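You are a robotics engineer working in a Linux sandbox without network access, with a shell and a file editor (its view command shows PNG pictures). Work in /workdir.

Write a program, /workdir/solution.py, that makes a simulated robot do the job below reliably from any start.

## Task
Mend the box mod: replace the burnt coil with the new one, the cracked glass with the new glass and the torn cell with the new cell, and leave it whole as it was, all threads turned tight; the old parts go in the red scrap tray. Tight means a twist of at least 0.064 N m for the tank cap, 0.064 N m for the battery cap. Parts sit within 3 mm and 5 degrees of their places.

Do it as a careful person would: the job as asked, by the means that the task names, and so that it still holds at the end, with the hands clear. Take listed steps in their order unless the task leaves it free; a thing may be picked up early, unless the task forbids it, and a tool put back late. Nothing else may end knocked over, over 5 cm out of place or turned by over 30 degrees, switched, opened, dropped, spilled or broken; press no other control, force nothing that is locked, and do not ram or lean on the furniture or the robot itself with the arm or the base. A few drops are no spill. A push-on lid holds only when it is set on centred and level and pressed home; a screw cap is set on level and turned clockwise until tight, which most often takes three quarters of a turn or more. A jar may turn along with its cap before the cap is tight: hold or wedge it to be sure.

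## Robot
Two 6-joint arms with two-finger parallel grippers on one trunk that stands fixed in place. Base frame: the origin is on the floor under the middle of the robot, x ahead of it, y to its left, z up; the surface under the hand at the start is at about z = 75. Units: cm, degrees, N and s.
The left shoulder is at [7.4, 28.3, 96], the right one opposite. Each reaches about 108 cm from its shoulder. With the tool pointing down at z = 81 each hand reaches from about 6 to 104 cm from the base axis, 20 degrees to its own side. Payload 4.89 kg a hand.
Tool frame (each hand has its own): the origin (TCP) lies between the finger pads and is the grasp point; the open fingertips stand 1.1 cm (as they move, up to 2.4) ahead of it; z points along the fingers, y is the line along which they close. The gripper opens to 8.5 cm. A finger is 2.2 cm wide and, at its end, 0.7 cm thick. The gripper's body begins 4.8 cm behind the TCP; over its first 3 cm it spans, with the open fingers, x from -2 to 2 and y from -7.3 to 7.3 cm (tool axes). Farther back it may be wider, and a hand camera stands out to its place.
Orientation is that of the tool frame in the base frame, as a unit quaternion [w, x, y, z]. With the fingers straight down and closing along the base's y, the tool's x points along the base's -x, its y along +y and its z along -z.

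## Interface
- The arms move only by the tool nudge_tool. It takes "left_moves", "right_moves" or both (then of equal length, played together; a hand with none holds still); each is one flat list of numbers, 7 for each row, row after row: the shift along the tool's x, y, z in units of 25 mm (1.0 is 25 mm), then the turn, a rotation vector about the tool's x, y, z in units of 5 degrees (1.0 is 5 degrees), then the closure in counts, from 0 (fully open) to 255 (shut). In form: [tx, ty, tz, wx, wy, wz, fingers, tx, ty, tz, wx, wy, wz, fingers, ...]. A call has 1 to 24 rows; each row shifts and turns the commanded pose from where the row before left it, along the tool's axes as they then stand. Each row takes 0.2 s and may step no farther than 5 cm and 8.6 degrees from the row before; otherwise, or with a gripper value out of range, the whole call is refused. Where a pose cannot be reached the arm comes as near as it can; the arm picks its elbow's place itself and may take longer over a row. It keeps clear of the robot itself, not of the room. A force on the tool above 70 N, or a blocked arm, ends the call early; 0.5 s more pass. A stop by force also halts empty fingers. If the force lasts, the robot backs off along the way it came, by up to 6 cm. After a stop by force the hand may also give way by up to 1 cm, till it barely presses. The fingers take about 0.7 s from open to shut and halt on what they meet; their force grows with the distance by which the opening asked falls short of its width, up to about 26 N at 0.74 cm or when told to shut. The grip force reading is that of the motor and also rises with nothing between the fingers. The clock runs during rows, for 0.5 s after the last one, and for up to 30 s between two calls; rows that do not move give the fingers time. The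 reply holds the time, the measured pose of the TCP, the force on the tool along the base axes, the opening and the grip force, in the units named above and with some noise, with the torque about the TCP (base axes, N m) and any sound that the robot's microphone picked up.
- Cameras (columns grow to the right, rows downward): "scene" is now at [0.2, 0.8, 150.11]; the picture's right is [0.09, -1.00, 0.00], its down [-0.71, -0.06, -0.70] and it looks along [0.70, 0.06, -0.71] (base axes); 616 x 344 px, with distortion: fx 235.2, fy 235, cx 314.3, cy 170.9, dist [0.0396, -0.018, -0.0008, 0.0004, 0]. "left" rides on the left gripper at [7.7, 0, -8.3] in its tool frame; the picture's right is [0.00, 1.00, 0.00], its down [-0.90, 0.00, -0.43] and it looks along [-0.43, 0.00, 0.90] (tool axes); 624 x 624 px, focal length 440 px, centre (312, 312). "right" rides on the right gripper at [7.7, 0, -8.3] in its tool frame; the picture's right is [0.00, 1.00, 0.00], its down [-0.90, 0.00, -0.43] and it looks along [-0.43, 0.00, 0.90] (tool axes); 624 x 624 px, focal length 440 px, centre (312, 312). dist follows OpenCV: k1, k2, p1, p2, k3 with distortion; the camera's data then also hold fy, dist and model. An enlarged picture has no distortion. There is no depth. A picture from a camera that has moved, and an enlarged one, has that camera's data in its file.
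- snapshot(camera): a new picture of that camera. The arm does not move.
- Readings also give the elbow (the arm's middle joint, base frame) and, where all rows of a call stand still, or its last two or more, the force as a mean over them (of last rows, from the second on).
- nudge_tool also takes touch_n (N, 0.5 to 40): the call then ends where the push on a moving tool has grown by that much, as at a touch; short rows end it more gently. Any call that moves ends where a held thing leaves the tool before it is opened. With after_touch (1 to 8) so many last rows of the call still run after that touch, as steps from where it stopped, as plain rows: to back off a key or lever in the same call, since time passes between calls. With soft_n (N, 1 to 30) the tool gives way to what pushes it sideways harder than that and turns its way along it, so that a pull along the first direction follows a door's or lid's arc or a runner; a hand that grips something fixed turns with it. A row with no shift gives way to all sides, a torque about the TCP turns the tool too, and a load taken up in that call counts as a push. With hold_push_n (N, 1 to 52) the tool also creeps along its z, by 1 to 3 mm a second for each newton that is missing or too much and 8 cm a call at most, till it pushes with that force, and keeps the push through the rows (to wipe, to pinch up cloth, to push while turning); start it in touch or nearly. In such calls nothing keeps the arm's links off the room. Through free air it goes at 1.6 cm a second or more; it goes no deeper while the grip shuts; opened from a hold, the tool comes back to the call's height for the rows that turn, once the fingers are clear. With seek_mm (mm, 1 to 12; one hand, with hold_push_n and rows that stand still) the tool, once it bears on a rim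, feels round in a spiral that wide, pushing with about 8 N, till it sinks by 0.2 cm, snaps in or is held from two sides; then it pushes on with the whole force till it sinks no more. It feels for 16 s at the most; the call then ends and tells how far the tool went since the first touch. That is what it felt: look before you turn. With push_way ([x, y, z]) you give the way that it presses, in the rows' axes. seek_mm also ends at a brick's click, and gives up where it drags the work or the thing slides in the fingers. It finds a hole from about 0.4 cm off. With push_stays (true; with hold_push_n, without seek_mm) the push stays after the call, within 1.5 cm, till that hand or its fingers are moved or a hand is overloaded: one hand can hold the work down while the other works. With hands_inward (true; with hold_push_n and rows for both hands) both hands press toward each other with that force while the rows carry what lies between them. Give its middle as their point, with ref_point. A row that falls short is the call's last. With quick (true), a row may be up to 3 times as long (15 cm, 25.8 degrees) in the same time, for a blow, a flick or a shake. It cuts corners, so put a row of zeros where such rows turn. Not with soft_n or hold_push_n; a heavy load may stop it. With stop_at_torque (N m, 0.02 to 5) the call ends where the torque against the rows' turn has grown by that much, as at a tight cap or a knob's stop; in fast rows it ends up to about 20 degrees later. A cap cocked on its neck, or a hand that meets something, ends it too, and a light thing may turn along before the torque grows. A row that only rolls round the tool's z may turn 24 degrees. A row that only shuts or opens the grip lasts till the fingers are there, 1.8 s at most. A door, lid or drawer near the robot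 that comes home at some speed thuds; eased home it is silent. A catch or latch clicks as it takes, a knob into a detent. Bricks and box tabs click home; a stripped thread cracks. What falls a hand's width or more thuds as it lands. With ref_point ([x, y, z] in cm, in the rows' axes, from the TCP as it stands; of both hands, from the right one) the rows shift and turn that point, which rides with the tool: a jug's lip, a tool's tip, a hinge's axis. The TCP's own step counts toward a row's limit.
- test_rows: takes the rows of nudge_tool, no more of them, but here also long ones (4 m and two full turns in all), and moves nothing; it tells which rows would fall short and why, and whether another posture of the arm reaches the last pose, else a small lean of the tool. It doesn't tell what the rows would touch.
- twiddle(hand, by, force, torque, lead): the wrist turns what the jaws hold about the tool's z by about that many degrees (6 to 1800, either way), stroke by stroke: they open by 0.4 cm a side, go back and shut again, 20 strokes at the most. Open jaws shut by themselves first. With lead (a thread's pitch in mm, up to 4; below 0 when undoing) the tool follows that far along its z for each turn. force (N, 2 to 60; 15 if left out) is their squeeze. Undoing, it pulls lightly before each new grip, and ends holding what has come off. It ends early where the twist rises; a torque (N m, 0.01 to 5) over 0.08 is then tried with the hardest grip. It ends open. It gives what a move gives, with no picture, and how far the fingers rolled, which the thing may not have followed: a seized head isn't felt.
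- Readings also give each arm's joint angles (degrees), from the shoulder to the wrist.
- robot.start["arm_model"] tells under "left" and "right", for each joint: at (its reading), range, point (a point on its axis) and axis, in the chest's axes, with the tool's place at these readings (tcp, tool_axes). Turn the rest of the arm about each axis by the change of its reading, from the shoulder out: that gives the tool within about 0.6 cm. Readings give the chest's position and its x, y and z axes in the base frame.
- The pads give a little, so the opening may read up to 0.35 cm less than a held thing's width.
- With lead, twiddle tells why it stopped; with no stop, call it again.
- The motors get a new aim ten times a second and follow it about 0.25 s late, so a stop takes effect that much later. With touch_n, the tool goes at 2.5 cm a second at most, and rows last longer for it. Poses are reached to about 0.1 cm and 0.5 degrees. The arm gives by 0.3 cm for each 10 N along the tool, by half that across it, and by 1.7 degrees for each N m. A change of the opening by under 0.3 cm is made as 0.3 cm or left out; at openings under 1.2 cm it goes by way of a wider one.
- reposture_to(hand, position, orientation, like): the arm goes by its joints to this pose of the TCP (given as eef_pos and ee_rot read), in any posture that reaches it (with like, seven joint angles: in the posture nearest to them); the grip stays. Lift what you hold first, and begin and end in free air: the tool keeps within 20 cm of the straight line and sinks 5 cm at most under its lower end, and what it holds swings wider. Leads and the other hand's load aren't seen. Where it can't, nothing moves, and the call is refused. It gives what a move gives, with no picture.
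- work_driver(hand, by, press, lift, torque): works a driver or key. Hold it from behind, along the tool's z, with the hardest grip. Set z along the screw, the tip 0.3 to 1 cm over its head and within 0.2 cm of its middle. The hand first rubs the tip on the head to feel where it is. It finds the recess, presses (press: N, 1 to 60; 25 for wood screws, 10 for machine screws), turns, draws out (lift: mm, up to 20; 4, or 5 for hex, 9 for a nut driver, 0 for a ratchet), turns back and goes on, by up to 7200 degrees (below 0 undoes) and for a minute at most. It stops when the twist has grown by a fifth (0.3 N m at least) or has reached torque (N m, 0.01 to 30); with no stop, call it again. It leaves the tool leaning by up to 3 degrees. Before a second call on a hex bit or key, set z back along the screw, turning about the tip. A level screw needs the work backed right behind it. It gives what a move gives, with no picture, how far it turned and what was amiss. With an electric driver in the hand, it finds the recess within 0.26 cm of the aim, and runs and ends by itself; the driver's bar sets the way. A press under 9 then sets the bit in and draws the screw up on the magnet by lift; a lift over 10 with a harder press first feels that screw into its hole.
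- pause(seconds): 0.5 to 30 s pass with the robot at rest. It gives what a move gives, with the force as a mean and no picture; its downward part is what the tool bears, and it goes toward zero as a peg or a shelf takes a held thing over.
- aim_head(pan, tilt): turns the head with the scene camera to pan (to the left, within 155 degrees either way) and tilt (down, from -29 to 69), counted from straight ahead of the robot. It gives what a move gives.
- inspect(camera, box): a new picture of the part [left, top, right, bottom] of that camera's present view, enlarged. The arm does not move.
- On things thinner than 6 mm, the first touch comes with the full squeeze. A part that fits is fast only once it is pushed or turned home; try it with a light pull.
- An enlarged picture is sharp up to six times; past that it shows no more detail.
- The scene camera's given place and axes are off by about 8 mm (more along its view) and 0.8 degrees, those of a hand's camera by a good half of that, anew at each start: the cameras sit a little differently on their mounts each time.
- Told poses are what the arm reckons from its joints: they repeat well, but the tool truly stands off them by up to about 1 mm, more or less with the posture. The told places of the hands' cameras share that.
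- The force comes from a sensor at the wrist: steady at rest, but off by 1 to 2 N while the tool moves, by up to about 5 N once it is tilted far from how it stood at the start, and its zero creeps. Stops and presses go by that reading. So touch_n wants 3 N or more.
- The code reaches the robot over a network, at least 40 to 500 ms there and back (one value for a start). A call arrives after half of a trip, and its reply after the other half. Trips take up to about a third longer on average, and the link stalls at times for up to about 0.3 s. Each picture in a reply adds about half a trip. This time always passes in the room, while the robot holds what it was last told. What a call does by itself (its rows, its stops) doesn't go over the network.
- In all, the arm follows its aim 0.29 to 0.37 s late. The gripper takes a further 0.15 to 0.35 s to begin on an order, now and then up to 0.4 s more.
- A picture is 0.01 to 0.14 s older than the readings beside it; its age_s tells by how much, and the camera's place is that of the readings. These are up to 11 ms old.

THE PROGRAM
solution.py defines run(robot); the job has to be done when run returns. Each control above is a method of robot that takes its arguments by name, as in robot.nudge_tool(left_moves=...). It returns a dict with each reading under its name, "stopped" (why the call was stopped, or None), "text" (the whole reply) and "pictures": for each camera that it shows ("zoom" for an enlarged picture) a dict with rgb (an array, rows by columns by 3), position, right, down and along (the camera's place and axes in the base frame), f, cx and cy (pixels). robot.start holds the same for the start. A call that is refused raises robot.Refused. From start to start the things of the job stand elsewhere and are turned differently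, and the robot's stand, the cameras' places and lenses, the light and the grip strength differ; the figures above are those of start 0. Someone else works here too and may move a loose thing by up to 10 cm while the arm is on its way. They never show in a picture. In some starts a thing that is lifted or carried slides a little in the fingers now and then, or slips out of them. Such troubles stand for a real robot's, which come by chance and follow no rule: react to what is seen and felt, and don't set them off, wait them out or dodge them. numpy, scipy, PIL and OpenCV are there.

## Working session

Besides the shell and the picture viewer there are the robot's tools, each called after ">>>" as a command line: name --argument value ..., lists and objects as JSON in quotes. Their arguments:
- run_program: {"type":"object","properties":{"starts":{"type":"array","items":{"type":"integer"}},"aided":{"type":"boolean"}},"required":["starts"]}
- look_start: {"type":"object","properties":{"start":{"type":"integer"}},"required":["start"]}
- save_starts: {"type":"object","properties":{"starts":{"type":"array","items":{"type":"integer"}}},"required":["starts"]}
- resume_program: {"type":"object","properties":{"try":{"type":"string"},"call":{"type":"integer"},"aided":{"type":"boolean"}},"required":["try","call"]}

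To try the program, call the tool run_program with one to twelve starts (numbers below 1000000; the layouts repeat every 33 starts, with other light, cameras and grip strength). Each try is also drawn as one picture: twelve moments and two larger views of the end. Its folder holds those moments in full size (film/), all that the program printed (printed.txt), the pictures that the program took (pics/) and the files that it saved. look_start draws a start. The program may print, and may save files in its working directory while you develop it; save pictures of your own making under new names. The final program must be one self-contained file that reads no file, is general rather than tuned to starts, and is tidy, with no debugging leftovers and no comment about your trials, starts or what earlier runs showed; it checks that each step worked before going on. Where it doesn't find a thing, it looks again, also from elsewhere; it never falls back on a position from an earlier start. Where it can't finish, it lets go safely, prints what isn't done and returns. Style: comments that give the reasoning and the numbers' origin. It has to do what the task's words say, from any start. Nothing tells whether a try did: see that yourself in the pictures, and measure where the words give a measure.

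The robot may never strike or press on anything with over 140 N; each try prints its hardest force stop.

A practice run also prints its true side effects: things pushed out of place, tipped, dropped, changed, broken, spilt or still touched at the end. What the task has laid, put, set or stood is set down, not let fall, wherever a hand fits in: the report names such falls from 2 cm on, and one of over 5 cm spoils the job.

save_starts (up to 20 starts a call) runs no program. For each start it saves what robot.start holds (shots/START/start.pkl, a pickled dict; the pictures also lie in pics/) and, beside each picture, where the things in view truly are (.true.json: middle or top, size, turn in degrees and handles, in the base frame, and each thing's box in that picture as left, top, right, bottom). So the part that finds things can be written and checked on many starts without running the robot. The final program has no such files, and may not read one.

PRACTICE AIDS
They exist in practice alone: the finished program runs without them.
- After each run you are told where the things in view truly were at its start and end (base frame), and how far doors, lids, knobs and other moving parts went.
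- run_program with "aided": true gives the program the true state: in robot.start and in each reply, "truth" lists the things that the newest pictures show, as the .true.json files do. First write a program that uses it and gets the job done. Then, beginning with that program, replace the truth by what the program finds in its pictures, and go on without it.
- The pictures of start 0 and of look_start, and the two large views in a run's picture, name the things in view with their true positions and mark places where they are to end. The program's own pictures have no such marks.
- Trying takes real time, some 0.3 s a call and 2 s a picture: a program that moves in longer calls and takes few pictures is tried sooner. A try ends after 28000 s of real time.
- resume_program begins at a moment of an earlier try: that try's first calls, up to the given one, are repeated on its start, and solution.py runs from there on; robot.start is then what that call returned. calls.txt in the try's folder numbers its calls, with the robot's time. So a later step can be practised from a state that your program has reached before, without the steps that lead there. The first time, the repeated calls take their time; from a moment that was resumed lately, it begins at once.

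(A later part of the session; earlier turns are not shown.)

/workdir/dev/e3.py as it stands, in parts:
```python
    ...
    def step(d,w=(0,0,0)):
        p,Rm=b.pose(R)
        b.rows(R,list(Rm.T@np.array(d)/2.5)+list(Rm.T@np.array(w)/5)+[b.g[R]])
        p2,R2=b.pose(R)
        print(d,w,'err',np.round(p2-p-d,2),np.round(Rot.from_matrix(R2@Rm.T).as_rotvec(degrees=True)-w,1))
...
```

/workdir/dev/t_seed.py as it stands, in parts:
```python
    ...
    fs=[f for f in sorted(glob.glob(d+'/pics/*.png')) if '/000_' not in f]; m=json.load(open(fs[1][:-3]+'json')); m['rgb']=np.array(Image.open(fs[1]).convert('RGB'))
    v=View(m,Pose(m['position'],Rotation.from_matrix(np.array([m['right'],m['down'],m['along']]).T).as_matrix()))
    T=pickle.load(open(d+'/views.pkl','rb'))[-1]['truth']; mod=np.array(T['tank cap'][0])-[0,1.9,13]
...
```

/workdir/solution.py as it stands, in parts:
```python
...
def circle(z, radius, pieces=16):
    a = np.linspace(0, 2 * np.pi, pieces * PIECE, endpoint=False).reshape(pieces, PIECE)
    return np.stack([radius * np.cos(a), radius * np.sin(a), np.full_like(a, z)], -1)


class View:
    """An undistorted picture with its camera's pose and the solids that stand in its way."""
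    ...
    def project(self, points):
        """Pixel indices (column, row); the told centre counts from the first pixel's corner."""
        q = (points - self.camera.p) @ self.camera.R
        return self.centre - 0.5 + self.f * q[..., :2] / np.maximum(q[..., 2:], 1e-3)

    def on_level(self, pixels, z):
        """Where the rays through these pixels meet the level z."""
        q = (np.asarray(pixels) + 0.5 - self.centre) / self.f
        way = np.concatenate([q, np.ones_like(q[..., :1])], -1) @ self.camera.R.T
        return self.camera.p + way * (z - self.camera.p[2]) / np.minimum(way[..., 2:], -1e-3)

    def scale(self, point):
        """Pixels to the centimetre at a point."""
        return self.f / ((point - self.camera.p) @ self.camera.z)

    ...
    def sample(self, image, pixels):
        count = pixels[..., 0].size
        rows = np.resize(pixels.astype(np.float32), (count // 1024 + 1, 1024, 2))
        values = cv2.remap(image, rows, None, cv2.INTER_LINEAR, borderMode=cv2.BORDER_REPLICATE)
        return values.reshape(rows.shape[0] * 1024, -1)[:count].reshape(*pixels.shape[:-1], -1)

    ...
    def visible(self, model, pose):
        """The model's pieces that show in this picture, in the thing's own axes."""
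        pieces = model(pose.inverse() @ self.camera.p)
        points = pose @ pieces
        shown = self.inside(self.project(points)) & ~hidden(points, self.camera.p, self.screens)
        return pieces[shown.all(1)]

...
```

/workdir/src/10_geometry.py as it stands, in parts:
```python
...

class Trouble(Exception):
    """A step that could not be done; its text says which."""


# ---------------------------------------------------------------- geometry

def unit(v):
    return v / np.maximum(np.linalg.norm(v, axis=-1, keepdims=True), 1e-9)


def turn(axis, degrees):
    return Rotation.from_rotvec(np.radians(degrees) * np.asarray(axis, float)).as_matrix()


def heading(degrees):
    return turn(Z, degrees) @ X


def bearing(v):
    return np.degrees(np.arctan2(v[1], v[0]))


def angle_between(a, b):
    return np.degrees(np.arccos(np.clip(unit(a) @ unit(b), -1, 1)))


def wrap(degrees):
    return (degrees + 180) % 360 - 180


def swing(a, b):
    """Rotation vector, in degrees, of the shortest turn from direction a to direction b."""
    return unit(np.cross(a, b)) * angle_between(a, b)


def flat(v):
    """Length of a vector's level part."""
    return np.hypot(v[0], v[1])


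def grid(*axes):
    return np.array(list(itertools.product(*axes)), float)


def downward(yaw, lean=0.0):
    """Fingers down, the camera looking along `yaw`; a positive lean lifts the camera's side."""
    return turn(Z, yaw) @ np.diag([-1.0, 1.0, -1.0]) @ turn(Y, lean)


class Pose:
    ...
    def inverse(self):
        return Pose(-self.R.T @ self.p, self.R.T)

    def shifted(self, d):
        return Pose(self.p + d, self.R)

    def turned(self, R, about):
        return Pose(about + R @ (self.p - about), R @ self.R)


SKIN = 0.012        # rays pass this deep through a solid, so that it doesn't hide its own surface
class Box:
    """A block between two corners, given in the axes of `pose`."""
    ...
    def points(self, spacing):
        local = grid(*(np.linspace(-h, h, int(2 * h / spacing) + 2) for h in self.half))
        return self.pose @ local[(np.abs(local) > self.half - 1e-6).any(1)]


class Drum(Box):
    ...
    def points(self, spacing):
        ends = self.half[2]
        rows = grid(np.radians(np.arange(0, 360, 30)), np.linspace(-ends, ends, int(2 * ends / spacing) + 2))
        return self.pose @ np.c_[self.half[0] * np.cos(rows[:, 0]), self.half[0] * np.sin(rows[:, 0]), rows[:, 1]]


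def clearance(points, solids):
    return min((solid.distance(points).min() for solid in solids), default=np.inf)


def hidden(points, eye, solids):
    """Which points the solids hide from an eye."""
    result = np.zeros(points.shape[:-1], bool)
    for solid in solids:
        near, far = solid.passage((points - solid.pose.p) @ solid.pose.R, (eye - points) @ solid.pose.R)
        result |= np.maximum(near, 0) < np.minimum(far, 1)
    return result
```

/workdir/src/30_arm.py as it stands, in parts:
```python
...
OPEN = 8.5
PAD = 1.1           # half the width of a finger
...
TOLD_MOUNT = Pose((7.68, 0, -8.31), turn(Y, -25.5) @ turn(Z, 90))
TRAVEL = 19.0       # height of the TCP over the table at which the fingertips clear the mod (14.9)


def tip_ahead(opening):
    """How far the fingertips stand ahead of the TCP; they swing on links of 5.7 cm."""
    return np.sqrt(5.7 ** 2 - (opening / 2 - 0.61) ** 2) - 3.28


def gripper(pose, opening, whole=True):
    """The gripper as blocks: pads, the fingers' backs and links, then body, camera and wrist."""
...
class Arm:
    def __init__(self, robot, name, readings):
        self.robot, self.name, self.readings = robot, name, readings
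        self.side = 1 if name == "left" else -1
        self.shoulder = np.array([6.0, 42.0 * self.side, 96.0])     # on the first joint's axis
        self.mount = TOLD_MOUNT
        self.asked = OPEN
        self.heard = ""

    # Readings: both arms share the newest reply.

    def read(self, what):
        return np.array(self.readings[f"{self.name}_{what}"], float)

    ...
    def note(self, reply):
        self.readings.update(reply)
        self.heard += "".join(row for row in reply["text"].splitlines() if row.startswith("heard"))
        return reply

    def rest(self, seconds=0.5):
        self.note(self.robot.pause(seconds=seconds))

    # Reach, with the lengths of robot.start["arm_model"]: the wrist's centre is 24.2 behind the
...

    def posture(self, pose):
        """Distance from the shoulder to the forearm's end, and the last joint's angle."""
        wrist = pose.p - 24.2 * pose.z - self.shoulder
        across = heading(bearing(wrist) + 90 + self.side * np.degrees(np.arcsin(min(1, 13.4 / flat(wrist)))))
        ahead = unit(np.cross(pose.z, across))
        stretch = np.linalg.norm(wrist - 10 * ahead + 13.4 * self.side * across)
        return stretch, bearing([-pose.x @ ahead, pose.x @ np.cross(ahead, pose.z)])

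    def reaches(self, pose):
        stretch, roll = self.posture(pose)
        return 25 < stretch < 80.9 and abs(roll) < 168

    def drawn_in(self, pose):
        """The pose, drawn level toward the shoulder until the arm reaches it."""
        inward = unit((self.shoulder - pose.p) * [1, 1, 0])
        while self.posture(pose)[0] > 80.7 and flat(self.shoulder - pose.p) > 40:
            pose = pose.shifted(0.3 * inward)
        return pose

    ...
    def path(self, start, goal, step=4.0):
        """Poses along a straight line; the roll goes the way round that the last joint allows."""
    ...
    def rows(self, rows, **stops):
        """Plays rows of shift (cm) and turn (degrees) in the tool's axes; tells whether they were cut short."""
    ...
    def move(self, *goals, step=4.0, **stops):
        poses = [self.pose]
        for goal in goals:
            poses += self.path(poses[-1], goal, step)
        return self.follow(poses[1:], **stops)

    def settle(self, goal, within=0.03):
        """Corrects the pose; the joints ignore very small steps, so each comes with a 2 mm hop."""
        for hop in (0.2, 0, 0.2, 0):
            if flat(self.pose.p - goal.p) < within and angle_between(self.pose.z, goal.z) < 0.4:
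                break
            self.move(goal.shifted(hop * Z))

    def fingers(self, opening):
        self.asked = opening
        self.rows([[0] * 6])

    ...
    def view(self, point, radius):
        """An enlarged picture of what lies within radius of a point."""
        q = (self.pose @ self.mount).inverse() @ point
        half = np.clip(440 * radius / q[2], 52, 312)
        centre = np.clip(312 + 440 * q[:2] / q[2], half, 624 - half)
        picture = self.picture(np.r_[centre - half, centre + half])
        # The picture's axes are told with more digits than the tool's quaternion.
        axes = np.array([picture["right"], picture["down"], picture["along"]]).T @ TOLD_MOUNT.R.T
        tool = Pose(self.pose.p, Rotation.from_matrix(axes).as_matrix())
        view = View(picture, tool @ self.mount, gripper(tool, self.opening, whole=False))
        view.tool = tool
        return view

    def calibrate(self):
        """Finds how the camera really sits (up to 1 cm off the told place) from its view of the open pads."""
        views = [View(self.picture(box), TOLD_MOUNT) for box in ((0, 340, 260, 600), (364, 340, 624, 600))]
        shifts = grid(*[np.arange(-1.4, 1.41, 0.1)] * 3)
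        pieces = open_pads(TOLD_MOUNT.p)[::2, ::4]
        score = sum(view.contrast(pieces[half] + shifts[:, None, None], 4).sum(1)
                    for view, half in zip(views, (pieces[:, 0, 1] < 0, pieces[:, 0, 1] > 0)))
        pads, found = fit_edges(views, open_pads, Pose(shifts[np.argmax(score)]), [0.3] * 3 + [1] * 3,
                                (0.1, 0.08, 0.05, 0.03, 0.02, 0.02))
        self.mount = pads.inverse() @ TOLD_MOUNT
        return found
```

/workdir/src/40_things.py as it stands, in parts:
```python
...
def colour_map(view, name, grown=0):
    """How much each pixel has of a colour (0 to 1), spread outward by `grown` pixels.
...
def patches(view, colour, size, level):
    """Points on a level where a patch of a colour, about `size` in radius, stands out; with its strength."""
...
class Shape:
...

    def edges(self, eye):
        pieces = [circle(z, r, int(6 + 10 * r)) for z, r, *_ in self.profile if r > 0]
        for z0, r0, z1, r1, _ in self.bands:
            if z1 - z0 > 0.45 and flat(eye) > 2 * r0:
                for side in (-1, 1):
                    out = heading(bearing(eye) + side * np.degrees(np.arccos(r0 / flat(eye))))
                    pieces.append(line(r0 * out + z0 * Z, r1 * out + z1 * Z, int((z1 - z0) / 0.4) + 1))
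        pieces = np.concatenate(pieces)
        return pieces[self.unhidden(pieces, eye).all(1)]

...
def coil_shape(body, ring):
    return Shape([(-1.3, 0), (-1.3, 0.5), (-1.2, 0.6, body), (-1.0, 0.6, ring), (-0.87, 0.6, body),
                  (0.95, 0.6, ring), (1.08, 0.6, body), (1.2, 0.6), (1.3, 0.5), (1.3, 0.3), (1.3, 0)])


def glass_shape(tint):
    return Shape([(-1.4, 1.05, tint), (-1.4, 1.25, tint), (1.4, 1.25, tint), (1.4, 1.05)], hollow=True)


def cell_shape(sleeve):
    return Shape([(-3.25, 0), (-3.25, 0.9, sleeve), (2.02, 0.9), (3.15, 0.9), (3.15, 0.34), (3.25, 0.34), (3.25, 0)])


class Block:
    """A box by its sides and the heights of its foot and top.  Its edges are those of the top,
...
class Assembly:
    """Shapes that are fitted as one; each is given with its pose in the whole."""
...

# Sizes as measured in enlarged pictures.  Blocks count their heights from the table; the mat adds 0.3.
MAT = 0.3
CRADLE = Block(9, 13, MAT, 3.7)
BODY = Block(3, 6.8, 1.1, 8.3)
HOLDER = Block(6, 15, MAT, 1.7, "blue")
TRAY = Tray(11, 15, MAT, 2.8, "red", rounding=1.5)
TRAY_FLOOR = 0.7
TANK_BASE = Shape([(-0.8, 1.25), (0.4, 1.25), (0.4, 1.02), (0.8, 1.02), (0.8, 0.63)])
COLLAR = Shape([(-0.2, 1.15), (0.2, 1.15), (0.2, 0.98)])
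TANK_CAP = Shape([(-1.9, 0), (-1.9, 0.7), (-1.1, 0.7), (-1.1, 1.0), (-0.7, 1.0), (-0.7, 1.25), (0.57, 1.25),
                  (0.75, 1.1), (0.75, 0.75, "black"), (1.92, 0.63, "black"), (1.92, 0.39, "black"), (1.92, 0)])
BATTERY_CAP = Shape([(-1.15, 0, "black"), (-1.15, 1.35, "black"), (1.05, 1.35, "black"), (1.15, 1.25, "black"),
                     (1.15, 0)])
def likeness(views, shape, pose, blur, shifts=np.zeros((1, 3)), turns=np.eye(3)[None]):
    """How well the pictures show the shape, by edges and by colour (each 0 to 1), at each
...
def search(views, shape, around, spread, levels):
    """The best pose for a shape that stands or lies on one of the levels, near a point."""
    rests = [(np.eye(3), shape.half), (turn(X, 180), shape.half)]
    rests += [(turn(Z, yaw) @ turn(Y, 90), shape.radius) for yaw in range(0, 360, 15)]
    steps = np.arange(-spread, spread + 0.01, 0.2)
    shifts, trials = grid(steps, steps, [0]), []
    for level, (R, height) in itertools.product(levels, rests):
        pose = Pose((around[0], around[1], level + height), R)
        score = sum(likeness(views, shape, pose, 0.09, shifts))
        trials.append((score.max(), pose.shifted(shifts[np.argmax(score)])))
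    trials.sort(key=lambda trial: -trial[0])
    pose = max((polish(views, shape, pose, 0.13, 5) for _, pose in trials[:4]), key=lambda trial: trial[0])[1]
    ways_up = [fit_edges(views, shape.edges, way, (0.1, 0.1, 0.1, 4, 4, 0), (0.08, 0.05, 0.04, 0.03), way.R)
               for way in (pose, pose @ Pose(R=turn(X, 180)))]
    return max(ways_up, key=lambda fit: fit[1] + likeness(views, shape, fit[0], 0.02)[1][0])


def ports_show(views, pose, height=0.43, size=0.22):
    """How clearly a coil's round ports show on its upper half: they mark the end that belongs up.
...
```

```bash
cd /workdir && cat > src/00_head.py <<'E'
"""Mends the box mod: a new coil, glass and cell, both caps tight, the old parts in the scrap tray.

The head camera gives the rough layout; all else is measured by fitting outlines of the parts to
enlarged pictures of the hand cameras.  Parts that lie, or that one arm can't carry all the way,
are stood up or handed over on the bare table in front of the mod.  Units: cm, degrees, N, N m.
"""

E
python3 - <<'E'
s=open('/workdir/src/10_geometry.py').read()
s=s.replace('''class Trouble(Exception):
    """A step that could not be done; its text says which."""
''','''class Trouble(Exception):
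    """A step that could not be done; its text says which."""


class Mishap(Trouble):
    """Something is not as it was last seen; the step is tried again from a new look."""
''')
s=s.replace('''    def turned(self, R, about):
        return Pose(about + R @ (self.p - about), R @ self.R)
''','''    def raised(self, height):
        return self.shifted(height * Z)


FLIP = Pose(R=turn(X, 180))
''').replace('''FLIP = Pose(R=turn(X, 180))


SKIN''','''FLIP = Pose(R=turn(X, 180))
SKIN''')
open('/workdir/src/10_geometry.py','w').write(s)

s=open('/workdir/src/30_arm.py').read()
s=s.replace('''TRAVEL = 19.0       # height of the TCP over the table at which the fingertips clear the mod (14.9)
''','')
s=s.replace('''        self.asked = OPEN
        self.heard = ""
''','''        self.asked = OPEN
        self.heard = ""
        self.part = None        # what the fingers hold
''')
s=s.replace('''    def posture(self, pose):
        """Distance from the shoulder to the forearm's end, and the last joint's angle."""
        wrist = pose.p - 24.2 * pose.z - self.shoulder
        across = heading(bearing(wrist) + 90 + self.side * np.degrees(np.arcsin(min(1, 13.4 / flat(wrist)))))
        ahead = unit(np.cross(pose.z, across))
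        stretch = np.linalg.norm(wrist - 10 * ahead + 13.4 * self.side * across)
        return stretch, bearing([-pose.x @ ahead, pose.x @ np.cross(ahead, pose.z)])
''','''    def wrist(self, pose):
        """The centres of the last three joints, from the hand back to the forearm's end."""
        centre = pose.p - 24.2 * pose.z
        out = centre - self.shoulder
        across = heading(bearing(out) + 90 + self.side * np.degrees(np.arcsin(min(1, 13.4 / flat(out)))))
        back = centre - 10 * unit(np.cross(pose.z, across))
        return np.array([centre, back, back + 13.4 * self.side * across])

    def posture(self, pose):
        """Distance from the shoulder to the forearm's end, and the last joint's angle."""
        centre, back, end = self.wrist(pose)
        ahead = unit(centre - back)
        return np.linalg.norm(end - self.shoulder), bearing([-pose.x @ ahead, pose.x @ np.cross(ahead, pose.z)])
''')
s=s.replace("return 25 < stretch < 80.9 and abs(roll) < 168","return 25 < stretch < 81.3 and abs(roll) < 168")
s=s.replace("self.move(goal.shifted(hop * Z))","self.move(goal.raised(hop))")
s=s.replace('''    def rest(self, seconds=0.5):
        self.note(self.robot.pause(seconds=seconds))
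''','''    def rest(self):
        """Lets the arm come to rest; returns the upward force on the tool and the clockwise twist that it gives."""
        self.note(self.robot.pause(seconds=0.6))
        return self.read("contact_force")[2], self.read("ft_torque")[2]
''')
s=s.replace('''        """An enlarged picture of what lies within radius of a point."""
''','''        """An enlarged picture of what lies within radius of a point."""
        self.rest()
''')
s=s.replace('''        views = [View(self.picture(box), TOLD_MOUNT) for box''','''        self.rest()
        views = [View(self.picture(box), TOLD_MOUNT) for box''')
open('/workdir/src/30_arm.py','w').write(s)
s=open('/workdir/src/40_things.py').read()
s=s.replace("pose @ Pose(R=turn(X, 180))","pose @ FLIP").replace("(turn(X, 180), shape.half)","(FLIP.R, shape.half)")
open('/workdir/src/40_things.py','w').write(s)
E
cat > src/50_bench.py <<'E'


# ---------------------------------------------------------------- what is known of the bench

TANK, BATTERY = 1.9, -1.9       # the two stations along the mod's y
LOOKOUT = 17.0                  # over the table, the fingertips clear the whole mod (14.9)


class Part:
    """A loose part.  It is on the mod (seated), in a hand (arm, held) or was last seen at `pose`."""

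    def __init__(self, name, shape, station, height, depth, way_out, seated=False):
        self.name, self.shape, self.seated = name, shape, seated
        self.home = Pose((0, station, height))      # its middle, in the mod's axes
        self.depth = depth                          # how far the fingertips reach down from its top
        self.way_out = way_out                      # how far it has to rise to be clear of the mod
        self.width = 2 * shape.radius
        # Glass is asked for 2 mm less than its width, about 17 N; the rest gets the whole grip.
        self.squeeze = self.width - 0.2 if shape.hollow else 0.0
        self.pose = self.arm = self.held = None
        self.last_place = None                      # where to begin looking once it is lost

    def lose(self, place):
        if self.arm:
            self.arm.part = None
        self.pose = self.arm = self.held = None
        self.seated, self.last_place = False, np.array(place)


class Bench:
    def __init__(self, robot):
        self.robot = robot
        readings = dict(robot.start)
        self.arms = [Arm(robot, name, readings) for name in ("left", "right")]
        self.table = 75.0       # as told; measured again on the mod
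        self.mod = None
        self.blocks = {}        # holder and tray, with their poses
        self.tank_cap = Part("tank cap", TANK_CAP, TANK, 13.0, 2.5, 1.2, seated=True)
        self.battery_cap = Part("battery cap", BATTERY_CAP, BATTERY, 9.45, 1.5, 1.8, seated=True)
        coil, glass, cell = (TANK, 10.2, 1.25, 1.0), (TANK, 10.9, 1.6, 2.0), (BATTERY, 6.85, 1.2, 5.1)
        self.old_coil = Part("burnt coil", coil_shape("orange", None), *coil, seated=True)
        self.old_glass = Part("cracked glass", glass_shape("orange"), *glass, seated=True)
        self.old_cell = Part("torn cell", cell_shape("orange"), *cell, seated=True)
        self.new_coil = Part("new coil", coil_shape(None, "red"), *coil)
        self.new_glass = Part("new glass", glass_shape("pale blue"), *glass)
        self.new_cell = Part("new cell", cell_shape("green"), *cell)
        self.parts = [self.tank_cap, self.battery_cap, self.old_coil, self.old_glass, self.old_cell,
                      self.new_coil, self.new_glass, self.new_cell]

    def place_of(self, part):
        return part.arm.pose @ part.held if part.arm else self.mod @ part.home if part.seated else part.pose

    def mod_members(self):
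        fixed = [(CRADLE, Pose()), (TANK_BASE, Pose((0, TANK, 9.1))), (COLLAR, Pose((0, BATTERY, 8.5)))]
        return fixed + [(part.shape, part.home) for part in self.parts if part.seated and not part.arm]

    def things(self):
        """All that stands on the table, as (shape, pose)."""
        found = list(self.blocks.items()) + [(part.shape, part.pose) for part in self.parts if part.pose]
        if self.mod:
            found += [(shape, self.mod @ at) for shape, at in [(BODY, Pose())] + self.mod_members()]
        return found

    def solids(self, without=()):
        return [solid for shape, pose in self.things() if shape not in without for solid in shape.solids(pose)]

    def screens(self, arm, tool, without=()):
        """What may stand between a hand's camera and the thing it looks at."""
        things = self.things() + ([(arm.part.shape, tool @ arm.part.held)] if arm.part else [])
        return gripper(tool, arm.opening, whole=False) + [
            solid for shape, pose in things if shape not in without and not shape.hollow for solid in shape.solids(pose)]

    def levels(self, point):
        """The heights on which a thing near this point may rest."""
        tops = [TRAY_FLOOR if shape is TRAY else shape.high for shape, pose in self.things()
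                if isinstance(shape, Block) and shape.covers(pose, point, 1.5)]
        return [self.table + top for top in [MAT / 2] + tops]

    # Getting about.

    def outline(self, arm, opening=None):
        """Points on a hand and its load, in the tool's axes."""
        solids = gripper(Pose(), arm.opening if opening is None else opening)
        if arm.part:
            solids += arm.part.shape.solids(arm.part.held)
        return np.concatenate([solid.points(0.75 if solid.half.max() < 3 else 1.5) for solid in solids])

    def lifted(self, arm, pose, outline, height):
        """The pose with nothing lower than `height` over the table, drawn in as far as the reach asks."""
        return arm.drawn_in(pose.raised(max(0, self.table + height - (pose @ outline)[:, 2].min())))

    def travel(self, arm, goal):
        """Up, across and down; high enough for any loose part (8.2, a cell on the holder) and for the mod."""
        for other in self.arms:
            if other is not arm:
                self.park(other)
        self.fly(arm, goal)

    def fly(self, arm, goal):
        outline, solids = self.outline(arm), self.solids()
        for height in (9.5, 12, 14.5, LOOKOUT + 0.5, LOOKOUT + 3):
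            up, over = (self.lifted(arm, pose, outline, height) for pose in (arm.pose, goal))
            if all(clearance(pose @ outline, solids) > 1.5 for pose in arm.path(up, over, 2.0)):
                break
        for route in ((up, over, goal), (goal,)):
            stopped = arm.move(*route, touch_n=None)
            self.check_grip(arm)
            if stopped:
                raise Mishap(f"the {arm.name} hand was stopped on its way")
            if np.linalg.norm(arm.pose.p - goal.p) < 0.6 and angle_between(arm.pose.x, goal.x) < 3:
                return
        raise Mishap(f"the {arm.name} hand did not get to its place")

    def park(self, arm):
        """Back beside the trunk, clear of the other arm and of the head camera's view."""
        spot = Pose((44, 50 * arm.side, self.table + 28), downward(0))
        if np.linalg.norm(arm.pose.p - spot.p) > 2:
            self.fly(arm, spot)

    def check_grip(self, arm):
        """The pads give by up to 0.35; empty fingers go on to the opening asked, and bear no force there."""
        part = arm.part
        if part and (abs(arm.opening - part.width) > 0.45 or arm.read("grasp_force") < 5):
            part.lose(self.place_of(part).p)
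            raise Mishap(f"the {part.name} is not in the fingers")
E
sed -i 's/stopped = arm.move(\*route, touch_n=None)/stopped = arm.move(*route)/' src/50_bench.py
python3 - <<'E'
s=open('/workdir/src/40_things.py').read()
s=s.replace('''    def edges(self, eye):
        x, y, z, short''','''    def covers(self, pose, point, margin):
        return bool((np.abs((pose.inverse() @ point)[:2]) < (self.x + margin, self.y + margin)).all())

    def edges(self, eye):
        x, y, z, short''')
open('/workdir/src/40_things.py','w').write(s)
E
cat > src/60_looking.py <<'E'


# ---------------------------------------------------------------- looking

def spiral(centre, spacing, rings):
    """The centre, then rings of points about `spacing` apart round it."""
    return [centre + spacing * ring * heading(angle)
            for ring in range(rings + 1) for angle in np.linspace(0, 360, max(1, 6 * ring), endpoint=False)]


def slide_onto(views, shape, pose, spread, blur):
    """The level shift of a pose, within `spread`, that the pictures bear out best."""
    steps = np.arange(-spread, spread + 0.01, 2 * blur)
    shifts = grid(steps, steps, [0])
    score = sum(likeness(views, shape, pose, blur, shifts)) - 0.02 * np.linalg.norm(shifts, axis=1)
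    return pose.shifted(shifts[np.argmax(score)])


def shows(views, shape, pose, found):
    """Whether a fit is the part: true ones find half their edges and their colour, false ones under 0.4."""
    paint = likeness(views, shape, pose, 0.03)[1][0]
    return found > 0.3 and paint > 0.3 and found + paint > 0.9


class Lookout(Bench):
    def glance(self, arm, point, radius, subject=()):
        """A picture from where the hand is; what is known to stand in the way is noted with it."""
        view = arm.view(point, radius)
        view.arm, view.screens = arm, self.screens(arm, view.tool, subject)
        return view

    def look(self, point, radius, subject=(), beside=None):
        """A picture from above, by the arm and from the side that show the point best.

        With `beside`, the same arm looks from 30 degrees or more beside that view, which gives depth."""
        probes = point + np.r_[circle(0, 0.7 * radius, 1)[0], np.zeros((2, 3))]
        busy = [beside.arm] if beside else [arm for arm in self.arms if arm.part]
        options = []
        for arm in busy or self.arms:
            outline = self.outline(arm)
            for yaw in range(-150, 151, 15):
                # The point comes to lie a little ahead of the fingers, in the middle of the picture.
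                over = Pose(point - 3.3 * heading(yaw), downward(yaw))
                pose = self.lifted(arm, over, outline, max(LOOKOUT, 2 * radius))
                camera = pose @ arm.mount
                seen = camera.inverse() @ probes
                seen = (np.abs(seen[:, :2]) < 0.68 * seen[:, 2:]).all(1)
                seen &= ~hidden(probes, camera.p, self.screens(arm, pose, subject))
                cost = (30 * (1 - seen.mean()) + abs(yaw) / 60 + flat(pose.p - over.p) / 3
                        + np.linalg.norm(arm.pose.p - pose.p) / 25 + np.linalg.norm(arm.pose.x - pose.x))
                if beside:
                    cost += max(0, 30 - angle_between(camera.p - point, beside.camera.p - point))
                if arm.reaches(pose):
                    options.append((cost, arm, pose))
        _, arm, pose = min(options, key=lambda option: option[0])
        self.travel(arm, pose)
        if not arm.part and arm.asked < OPEN:
            arm.fingers(OPEN)
        return self.glance(arm, point, radius, subject)

    def look_twice(self, point, radius, subject):
        first = self.look(point, radius, subject)
        return [first, self.look(point, radius, subject, first)]

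    def overview(self, pan):
        """The head camera's picture of the table at arm's length; good to about 4 cm."""
        for arm in self.arms:
            self.park(arm)
        self.arms[0].note(self.robot.aim_head(pan=pan, tilt=42))
        picture = self.robot.inspect(camera="scene", box=[188, 104, 428, 240])["pictures"]["zoom"]
        axes = np.array([picture["right"], picture["down"], picture["along"]]).T
        return View(picture, Pose(picture["position"], axes))

    def calibrate(self, arm, x):
        """Both pads have to show against a plain ground: the bare table in front of the work."""
        for side, yaw in ((35, 90), (20, 90), (30, 135)):
            self.travel(arm, Pose((x, side * arm.side, self.table + 19), downward(yaw * arm.side)))
            if arm.calibrate() > 0.75:
                return
        raise Trouble(f"the {arm.name} camera does not make out its fingers")

    def survey(self):
        """Finds the mod by its teal body, and beside it the holder, the tray and the new parts."""
        calibrated = False
        for pan in (0, 30, -30):
            scene = self.overview(pan)
            # The card behind the work shows teal too, but out of the arms' reach.
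            for rough in [p for _, p in patches(scene, "teal", 2.5, self.table + 6.5) if flat(p) < 105][:2]:
                for arm in [] if calibrated else self.arms:
                    self.calibrate(arm, rough[0] - 19)
                calibrated = True
                if self.find_mod(rough):
                    for block in (TRAY, HOLDER):
                        near = [p for _, p in patches(scene, block.colour, 4.5, self.table + 1.5) if flat(p - rough) < 38]
                        self.find_block(block, (near or [rough])[0])
                    for part in (self.new_cell, self.new_glass, self.new_coil):
                        part.lose(self.blocks[HOLDER].p)
                        self.find(part)
                    return
        raise Trouble("the mod was not found")

    # The mod.

    def mod_model(self):
        model = Assembly(self.mod_members(), BODY.solids(Pose()))
        return model, [BODY] + [shape for shape, _ in model.members]

    def find_mod(self, rough):
        model, subject = self.mod_model()
        for _, body in patches(self.look(rough, 12, subject), "teal", 2.5, self.table + 6.5)[:1]:
            views = self.look_twice(body + 2.5 * Z, 7, subject)
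            for yaw in sorted(range(-176, 181, 8), key=abs):
                mod = slide_onto(views, model, Pose(body - 6.5 * Z, turn(Z, yaw)), 2.6, 0.1)
                mod, found = fit_edges(views, model.edges, mod, (0.3, 0.3, 0.3, 0, 0, 3), (0.4, 0.2, 0.1, 0.06, 0.04))
                if found > 0.4:
                    self.mod, self.table = mod, mod.p[2]
                    return True
        return False

    def check_mod(self, view):
        """Measures the mod again from close by, which also takes out the arm's own error in that posture."""
        model, subject = self.mod_model()
        view.screens = self.screens(view.arm, view.tool, subject)
        mod = slide_onto([view], model, self.mod, 0.3, 0.04)
        mod, found = fit_edges([view], model.edges, mod, (0.1, 0.1, 0, 0, 0, 0.5), (0.08, 0.05, 0.04, 0.03))
        if found > 0.25:
            self.mod = mod
            return
        if not any(self.find_mod(point + 6.5 * Z) for point in spiral(self.mod.p, 12, 1)):
            raise Trouble("the mod was lost from sight")
        raise Mishap("the mod was not where it had been")

    # Holder and tray.

    def fit_block(self, block, view, pose):
        pose, found = fit_edges([view], block.edges, pose, (0.5, 0.5, 0, 0, 0, 4), (0.7, 0.4, 0.2, 0.1))
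        inner = (pose @ (view.visible(block.edges, pose) * (0.93, 0.93, 1))).reshape(-1, 3)
        if found < 0.5 or view.sample(colour_map(view, block.colour), view.project(inner)).mean() < 0.6:
            return False
        self.blocks[block] = pose
        return True

    def find_block(self, block, around):
        """Takes the rectangle round the largest patch of its colour, and fits its top edges from there."""
        for point in spiral(np.array([around[0], around[1], self.table + 1.5]), 14, 2):
            for _ in range(3):
                view = self.look(point, 12, [block])
                mask = np.uint8(colour_map(view, block.colour) > 0.5)
                outlines = cv2.findContours(mask, cv2.RETR_EXTERNAL, cv2.CHAIN_APPROX_NONE)[0]
                outline = max(outlines, key=cv2.contourArea, default=None)
                if outline is None or cv2.contourArea(outline) < 10 * view.scale(point) ** 2:
                    break
                rim = view.on_level(outline[:, 0], self.table + block.high)
                middle, sides, yaw = cv2.minAreaRect(np.float32(rim[:, :2]))
                pose = Pose((*middle, self.table), turn(Z, yaw + 90 * (sides[0] > sides[1])))
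                if np.abs(np.sort(sides) - (2 * block.x, 2 * block.y)).max() < 1.5 and self.fit_block(block, view, pose):
                    return
                point = pose.p + 1.5 * Z
        raise Trouble(f"the {'scrap tray' if block is TRAY else 'parts holder'} was not found")

    # Loose parts.

    def note_pose(self, part, pose):
        """Glass has no top; a tilt of under 3 degrees is the fit's, as the part rests on a flat."""
        if part.shape.hollow and pose.z[2] < 0:
            pose = pose @ FLIP
        resting = np.sign(pose.z[2]) * Z if abs(pose.z[2]) > 0.7 else pose.z * (1, 1, 0)
        if angle_between(pose.z, resting) < 3:
            pose = Pose(pose.p, turn(swing(pose.z, resting), 1) @ pose.R)
        part.pose = pose

    def identify(self, part, point):
        """Looks closely at a place from two sides; tells whether the part is there."""
        shape = part.shape
        views = self.look_twice(point, shape.half + 2.5, [shape])
        point = min([p for _, p in patches(views[0], shape.colour, 1.3, point[2])] or [point], key=lambda p: flat(p - point))
        pose, found = search(views, shape, point, 1.6, self.levels(point))
        if not shows(views, shape, pose, found):
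            return False
        if part is self.new_coil and ports_show(views, pose @ FLIP) > ports_show(views, pose):
            pose = pose @ FLIP
        self.note_pose(part, pose)
        return True

    def find(self, part):
        """Searches outward from where the part was last, trying each patch of its colour."""
        tried = []
        for tile in spiral(np.array([*part.last_place[:2], self.table + 1.5]), 15, 2):
            view = self.look(tile, 12)
            if part.shape.colour == TRAY.colour:
                view.screens += Block.solids(TRAY, self.blocks[TRAY])
            for _, point in patches(view, part.shape.colour, 1.3, self.table + 2)[:3]:
                if all(flat(point - other) > 1.5 for other in tried):
                    if self.identify(part, point):
                        return
                    tried.append(point)
        raise Trouble(f"the {part.name} was not found")

    def check_part(self, part, arm):
        """A last look from right above, at the height where the part is known to rest."""
        shape, pose = part.shape, part.pose
        view = self.glance(arm, pose.p, shape.half + 2, [shape])
        pose = slide_onto([view], shape, pose, 0.8, 0.05)
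        pose, found = fit_edges([view], shape.edges, pose, (0.1, 0.1, 0.02, 1, 1, 3 * flat(pose.z)), (0.1, 0.06, 0.04, 0.03))
        if not shows([view], shape, pose, found):
            part.lose(part.pose.p)
            raise Mishap(f"the {part.name} is not where it was")
        self.note_pose(part, pose)

    def check_hold(self, part, view):
        """Measures how a part sits in the fingers: it can slide along the pads and swing between them."""
        view.screens = gripper(view.tool, part.arm.opening, whole=False)
        tool, pose = view.tool, view.tool @ part.held
        trials = grid(np.arange(-0.4, 0.41, 0.1), np.arange(-0.3, 1.5, 0.1), np.arange(-30, 31, 5))
        shifts = trials[:, :1] * tool.x + trials[:, 1:2] * tool.z
        turns = Rotation.from_rotvec(trials[:, 2:] * tool.y, degrees=True).as_matrix()
        score = sum(likeness([view], part.shape, pose, 0.05, shifts, turns))
        best = np.argmax(score - 0.15 * np.tanh(np.linalg.norm(trials / (0.5, 1, 20), axis=1)))
        pose = Pose(pose.p + shifts[best], turns[best] @ pose.R)
        pose, found = fit_edges([view], part.shape.edges, pose, (0.05, 0, 0.05, 0, 2, 0), (0.08, 0.05, 0.04, 0.03), tool.R)
        if found > 0.25:
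            part.held = tool.inverse() @ pose
E
cat > src/70_handling.py <<'E'


# ---------------------------------------------------------------- taking up and setting down
# A grip is the tool's pose in the part's axes: downward(spin, tilt) with the closing line square
# to the part's axis.  Tilt 0 comes from its top, 90 from its side, 180 from its foot.

SPARE = 0.55                    # room between the part and each open finger
UPRIGHT, LYING, INVERTED = (0,), (90, -90), (180,)      # turns of a set down part against the upright
LEANS = -42, 56                 # beyond these the camera or the wrist comes down on the table


def make_grip(part, spin, tilt, gap=0.12):
    R, tip = downward(spin, tilt), tip_ahead(part.width)
    along = np.cos(np.radians(tilt))
    if abs(along) > 0.85:
        # From an end, the pads lap over it by the part's depth.
        return Pose(np.sign(along) * (part.shape.half - part.depth / 2) * Z - (tip - part.depth / 2) * R[:, 2], R)
    # From the side, the pads' deepest corner stops `gap` short of the far side, so that it clears the
    # table when the part lies; the other corner stays 0.3 or more over it when the part stands.
    past_axis = part.shape.radius - gap - PAD * abs(along)
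    return Pose(past_axis * unit(R[:, 2] * (1, 1, 0)) - 0.2 * along * Z - tip * R[:, 2], R)


def tilt_of(held):
    return bearing([-held.z[2], held.z[0]])


class Handler(Lookout):
    def station_yaw(self):
        """At the mod the fingers close across it, and the camera looks over the lower station."""
        return bearing(self.mod.y)

    def grips(self, part):
        """Ways to hold a part as it now rests, each with a cost for being awkward."""
        pose = self.place_of(part)
        if part.seated:
            return [(0, make_grip(part, self.station_yaw() - bearing(pose.x), 0))]
        if abs(pose.z[2]) > 0.7:
            return [(abs(lean) / 8, make_grip(part, spin, lean + 180 * (pose.z[2] < 0)))
                    for spin, lean in grid(range(0, 360, 15), (0, 10, -10, 22, -22, -40, 50))]
        # A roll about the part's axis gains reach; the finger on the low side then needs more room.
        up, outside = bearing(pose.R.T @ Z), part.shape.radius + SPARE + 0.7
        return [(abs(abs(tilt) - 90) / 8 + abs(roll) / 2,
                 make_grip(part, up + roll + 180 * (tilt < 0), tilt, 0.12 + outside * np.sin(np.radians(abs(roll)))))
                for tilt, roll in grid([side * (90 + lean) for side in (1, -1) for lean in (0, 12, 25, 38, 50, -12, -25, -38, -50)],
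                                       (0, 5, -5, 10, -10))]

    def room(self, arm, pose, outline, solids, rise):
        """How far a hand keeps from other things at a pose and on its way up; below zero where it can't be had."""
        lean = np.degrees(np.arcsin(np.clip(pose.x[2], -1, 1)))
        if not (pose.z[2] < 0 and LEANS[0] < lean < LEANS[1] and arm.reaches(pose.raised(rise))):
            return -1
        # The joints' housings are 6 in radius; things behind the work stand up to 10 high.
        if (arm.wrist(pose)[:, 2] < self.table + np.where(arm.wrist(pose)[:, 0] > self.mod.p[0] + 6, 18, 9)).any():
            return -1
        way_up = [pose.raised(0.25)] + [arm.drawn_in(pose.raised(height)) for height in (rise + 3, rise + 7)]
        return min(clearance(np.concatenate([step @ outline for step in way_up]), solids),
                   clearance(arm.wrist(pose), solids) - 6.5)

    def strain(self, arm, pose):
        stretch, roll = arm.posture(pose)
        return max(0, stretch - 76) + abs(roll) / 60

    def choose_grip(self, part, aims):
        """The easiest arm and grip that lead to the first aim that can be had at all."""
        pose, solids = self.place_of(part), self.solids([part.shape])
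        options = [(cost + self.strain(arm, pose @ grip) + np.linalg.norm(arm.pose.p - pose.p) / 25, arm, grip)
                   for cost, grip in self.grips(part) for arm in self.arms if arm.reaches(pose @ grip)]
        outline = self.outline(self.arms[0], part.width + 2 * SPARE)
        rise = part.way_out + 0.4 if part.seated else 2.0
        roomy = []
        for cost, arm, grip in options:
            room = self.room(arm, pose @ grip, outline, solids, rise)
            if room > 0.12:
                eye = arm.drawn_in((pose @ grip).raised(4)) @ arm.mount.p
                roomy.append((cost + 12 * max(0, 1 - room) + 8 * hidden(pose.p[None], eye, solids)[0] * (not part.seated), arm, grip))
        roomy.sort(key=lambda option: option[0])
        for aim in aims:
            hopeless = set()
            for _, arm, grip in roomy:
                kind = arm.name, round(tilt_of(grip.inverse()))
                if kind not in hopeless and aim(part, arm, grip.inverse()):
                    return arm, grip
                hopeless.add(kind)
        raise Trouble(f"no hand can get at the {part.name}")

    # Aims: each gives the tool's pose at which a held part has arrived, or None.

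    def on_mod(self, part, arm, held):
        """Only a part that hangs straight and well within the pads is put on the mod."""
        slid = held.p - make_grip(part, 0, 0).inverse().p
        if abs(tilt_of(held)) > 5 or abs(slid[0]) > 0.4 or not -0.35 < slid[2] < 0.5:
            return None
        R = downward(self.station_yaw(), tilt_of(held))
        pose = Pose((self.mod @ part.home).p - R @ held.p, R)
        return pose if arm.reaches(pose.raised(part.way_out + 0.4)) else None

    def on_spots(self, spots, attitudes, elbow_room):
        """An aim: at rest on one of the spots, the earlier the better, and `elbow_room` from other things."""
        def aim(part, arm, held):
            solids, outline = self.solids([part.shape]), self.outline(arm, part.width + 2 * SPARE)
            options = []
            for attitude in attitudes:
                lean, lying = wrap(tilt_of(held) - attitude), attitude in LYING
                height = part.shape.radius if lying else part.shape.half
                tips = Box(Pose(R=downward(0, lean)), (-PAD, 0, 0), (PAD, 0, tip_ahead(part.width))).points(5)
                if not LEANS[0] < lean < LEANS[1] or tips[:, 2].min() < (downward(0, lean) @ held.p)[2] - height - 0.05:
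                    continue
                for order, spot in enumerate(spots):
                    if clearance(spot + (0.5 + height) * Z, solids) < part.shape.radius + elbow_room:
                        continue
                    # Laid crosswise, a part can be taken up again with the hand leaning to either side.
                    for yaw in (90, -90) if lying else range(-165, 180, 15):
                        R = downward(yaw, lean)
                        pose = Pose(spot + height * Z - R @ held.p, R)
                        options.append((order / 2 + abs(lean) / 10 + self.strain(arm, pose)
                                        + np.linalg.norm(arm.pose.x - pose.x), pose))
            options.sort(key=lambda option: option[0])
            return next((pose for _, pose in options if self.room(arm, pose, outline, solids, 3.0) > 0.5), None)
        return aim

    def in_front(self, attitudes, side=1):
        """An aim: on the bare table in front of the mod, where both arms reach."""
        spots = [self.mod.p + (-x, y, 0) for x, y in grid((14, 18, 22), range(-20, 21, 4))]
        spots = [spot for spot in spots if all(arm.reaches(Pose(spot + 17 * Z, downward(0))) for arm in self.arms)]
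        spots.sort(key=lambda spot: flat(spot - self.mod.p - (-16, 7 * side, 0)))
        return self.on_spots(spots, attitudes, 6.0)

    def in_tray(self, part, arm, held):
        spots = [self.blocks[TRAY] @ (x, y, TRAY_FLOOR) for x, y in grid((0, 1.5, -1.5), (3.6, -3.6, 0, 1.8, -1.8))]
        return self.on_spots(spots, UPRIGHT + INVERTED + LYING, 0.7)(part, arm, held)

    # The moves themselves.

    def close_on(self, part, aims):
        """Brings a hand round a part and closes it."""
        if not (part.seated or part.pose):
            self.find(part)
        arm, grip = self.choose_grip(part, aims)
        pose = self.place_of(part)
        top = max(solid.points(9)[:, 2].max() for solid in part.shape.solids(pose))
        opening = part.width + 2 * SPARE
        rise = top + 1.5 - ((pose @ grip) @ self.outline(arm, opening))[:, 2].min()
        self.travel(arm, arm.drawn_in((pose @ grip).raised(rise)))
        arm.fingers(opening)
        if part.seated:
            self.check_mod(self.glance(arm, (pose.p[0], pose.p[1], top), 4))
        else:
            self.check_part(part, arm)
        pose = self.place_of(part)
        goal = pose @ grip
        arm.move(arm.drawn_in(goal.raised(rise - 1.2)))
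        if arm.move(goal, step=0.2, touch_n=4):
            blocked = arm.pose.p[2] > goal.p[2] + 0.35
            arm.move(arm.pose.raised(rise if blocked else 0.2))
            if blocked:
                if not part.seated:
                    part.lose(pose.p)
                raise Mishap(f"the fingers met something over the {part.name}")
        arm.settle(Pose((*goal.p[:2], arm.pose.p[2]), goal.R))
        self.unloaded = arm.rest()[0]
        arm.fingers(part.squeeze)
        # The jaws draw the part into their middle plane.
        held = arm.pose.inverse() @ pose
        part.held = Pose(held.p * (1, 0, 1), downward(0, tilt_of(held)).T)
        part.arm, arm.part, part.pose = arm, part, None
        self.check_grip(arm)

    def lift(self, part, rise):
        """Straight up and clear, then a look at how the part hangs."""
        arm = part.arm
        arm.move(arm.pose.raised(rise), step=0.4, touch_n=15)
        part.seated = False
        self.check_grip(arm)
        self.check_hold(part, arm.view(self.place_of(part).p, part.shape.half + 1.5))

    def let_go(self, part):
        """Opens and rises straight up till the fingers are clear of the part's top."""
        arm, pose = part.arm, self.place_of(part)
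        part.arm = arm.part = None
        arm.fingers(part.width + 2 * SPARE)
        top = max(solid.points(9)[:, 2].max() for solid in part.shape.solids(pose))
        clear = arm.pose.raised(top + 0.5 - (arm.pose @ self.outline(arm))[:, 2].min())
        arm.move(arm.drawn_in(clear), arm.drawn_in(clear.raised(1.5)), step=1.0)
        return pose

    def set_down(self, part, aims):
        """Sets a held part down by touch at the first aim that can be had."""
        arm = part.arm

        def choose():
            for aim in aims:
                pose = aim(part, arm, part.held)
                if pose:
                    return aim, pose
            raise Trouble(f"there is no room to set the {part.name} down")

        aim, goal = choose()
        for _ in range(4):
            self.travel(arm, arm.drawn_in(goal.raised(5 if aim == self.in_tray else 3)))
            view = self.glance(arm, self.place_of(part).p, 12 if aim == self.in_tray else part.shape.half + 1.5, [TRAY])
            if aim == self.in_tray and not self.fit_block(TRAY, view, self.blocks[TRAY]):
                self.find_block(TRAY, self.blocks[TRAY].p)
            self.check_hold(part, view)
            planned, (aim, goal) = goal, choose()
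            if flat(goal.p - planned.p) < 1.5 and angle_between(goal.x, planned.x) < 10:
                break
        else:
            self.travel(arm, arm.drawn_in(goal.raised(3)))
        arm.move(goal.raised(1.0), step=0.5, touch_n=4) or arm.move(goal.raised(-0.8), step=0.12, touch_n=3)
        self.check_grip(arm)
        # The part now rests on what was under the spot, whatever it has slid in the fingers.
        height = (goal @ part.held).p[2]
        pose = self.let_go(part)
        self.note_pose(part, Pose((*pose.p[:2], height), pose.R))
E
cat > src/80_job.py <<'E'


# ---------------------------------------------------------------- the job

THREAD = 720        # both caps come off, and are home again, after two turns
TIGHT = 0.1         # half as much again as the 0.064 asked; the pads slip from about 0.15 on


class Mender(Handler):
    def persist(self, step, part):
        """Repeats a step, each time from the state that things are in, until it tells that it is done."""
        for _ in range(12):
            try:
                if step(part):
                    return
            except Mishap as mishap:
                print(f"Trying again: {mishap}.")
        raise Trouble(f"too many tries with the {part.name}")

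    # Threads.

    def swing_room(self, arm, cap):
        """The tool's yaws between which the open fingers turn round a cap without meeting anything."""
        outline, solids = self.outline(arm, cap.width + 0.8), self.solids([cap.shape])
        limits = []
        for way in (-5, 5):
            yaw = self.station_yaw()
            while abs(yaw + way - self.station_yaw()) <= 75:
                pose = Pose(arm.pose.p, downward(yaw + way))
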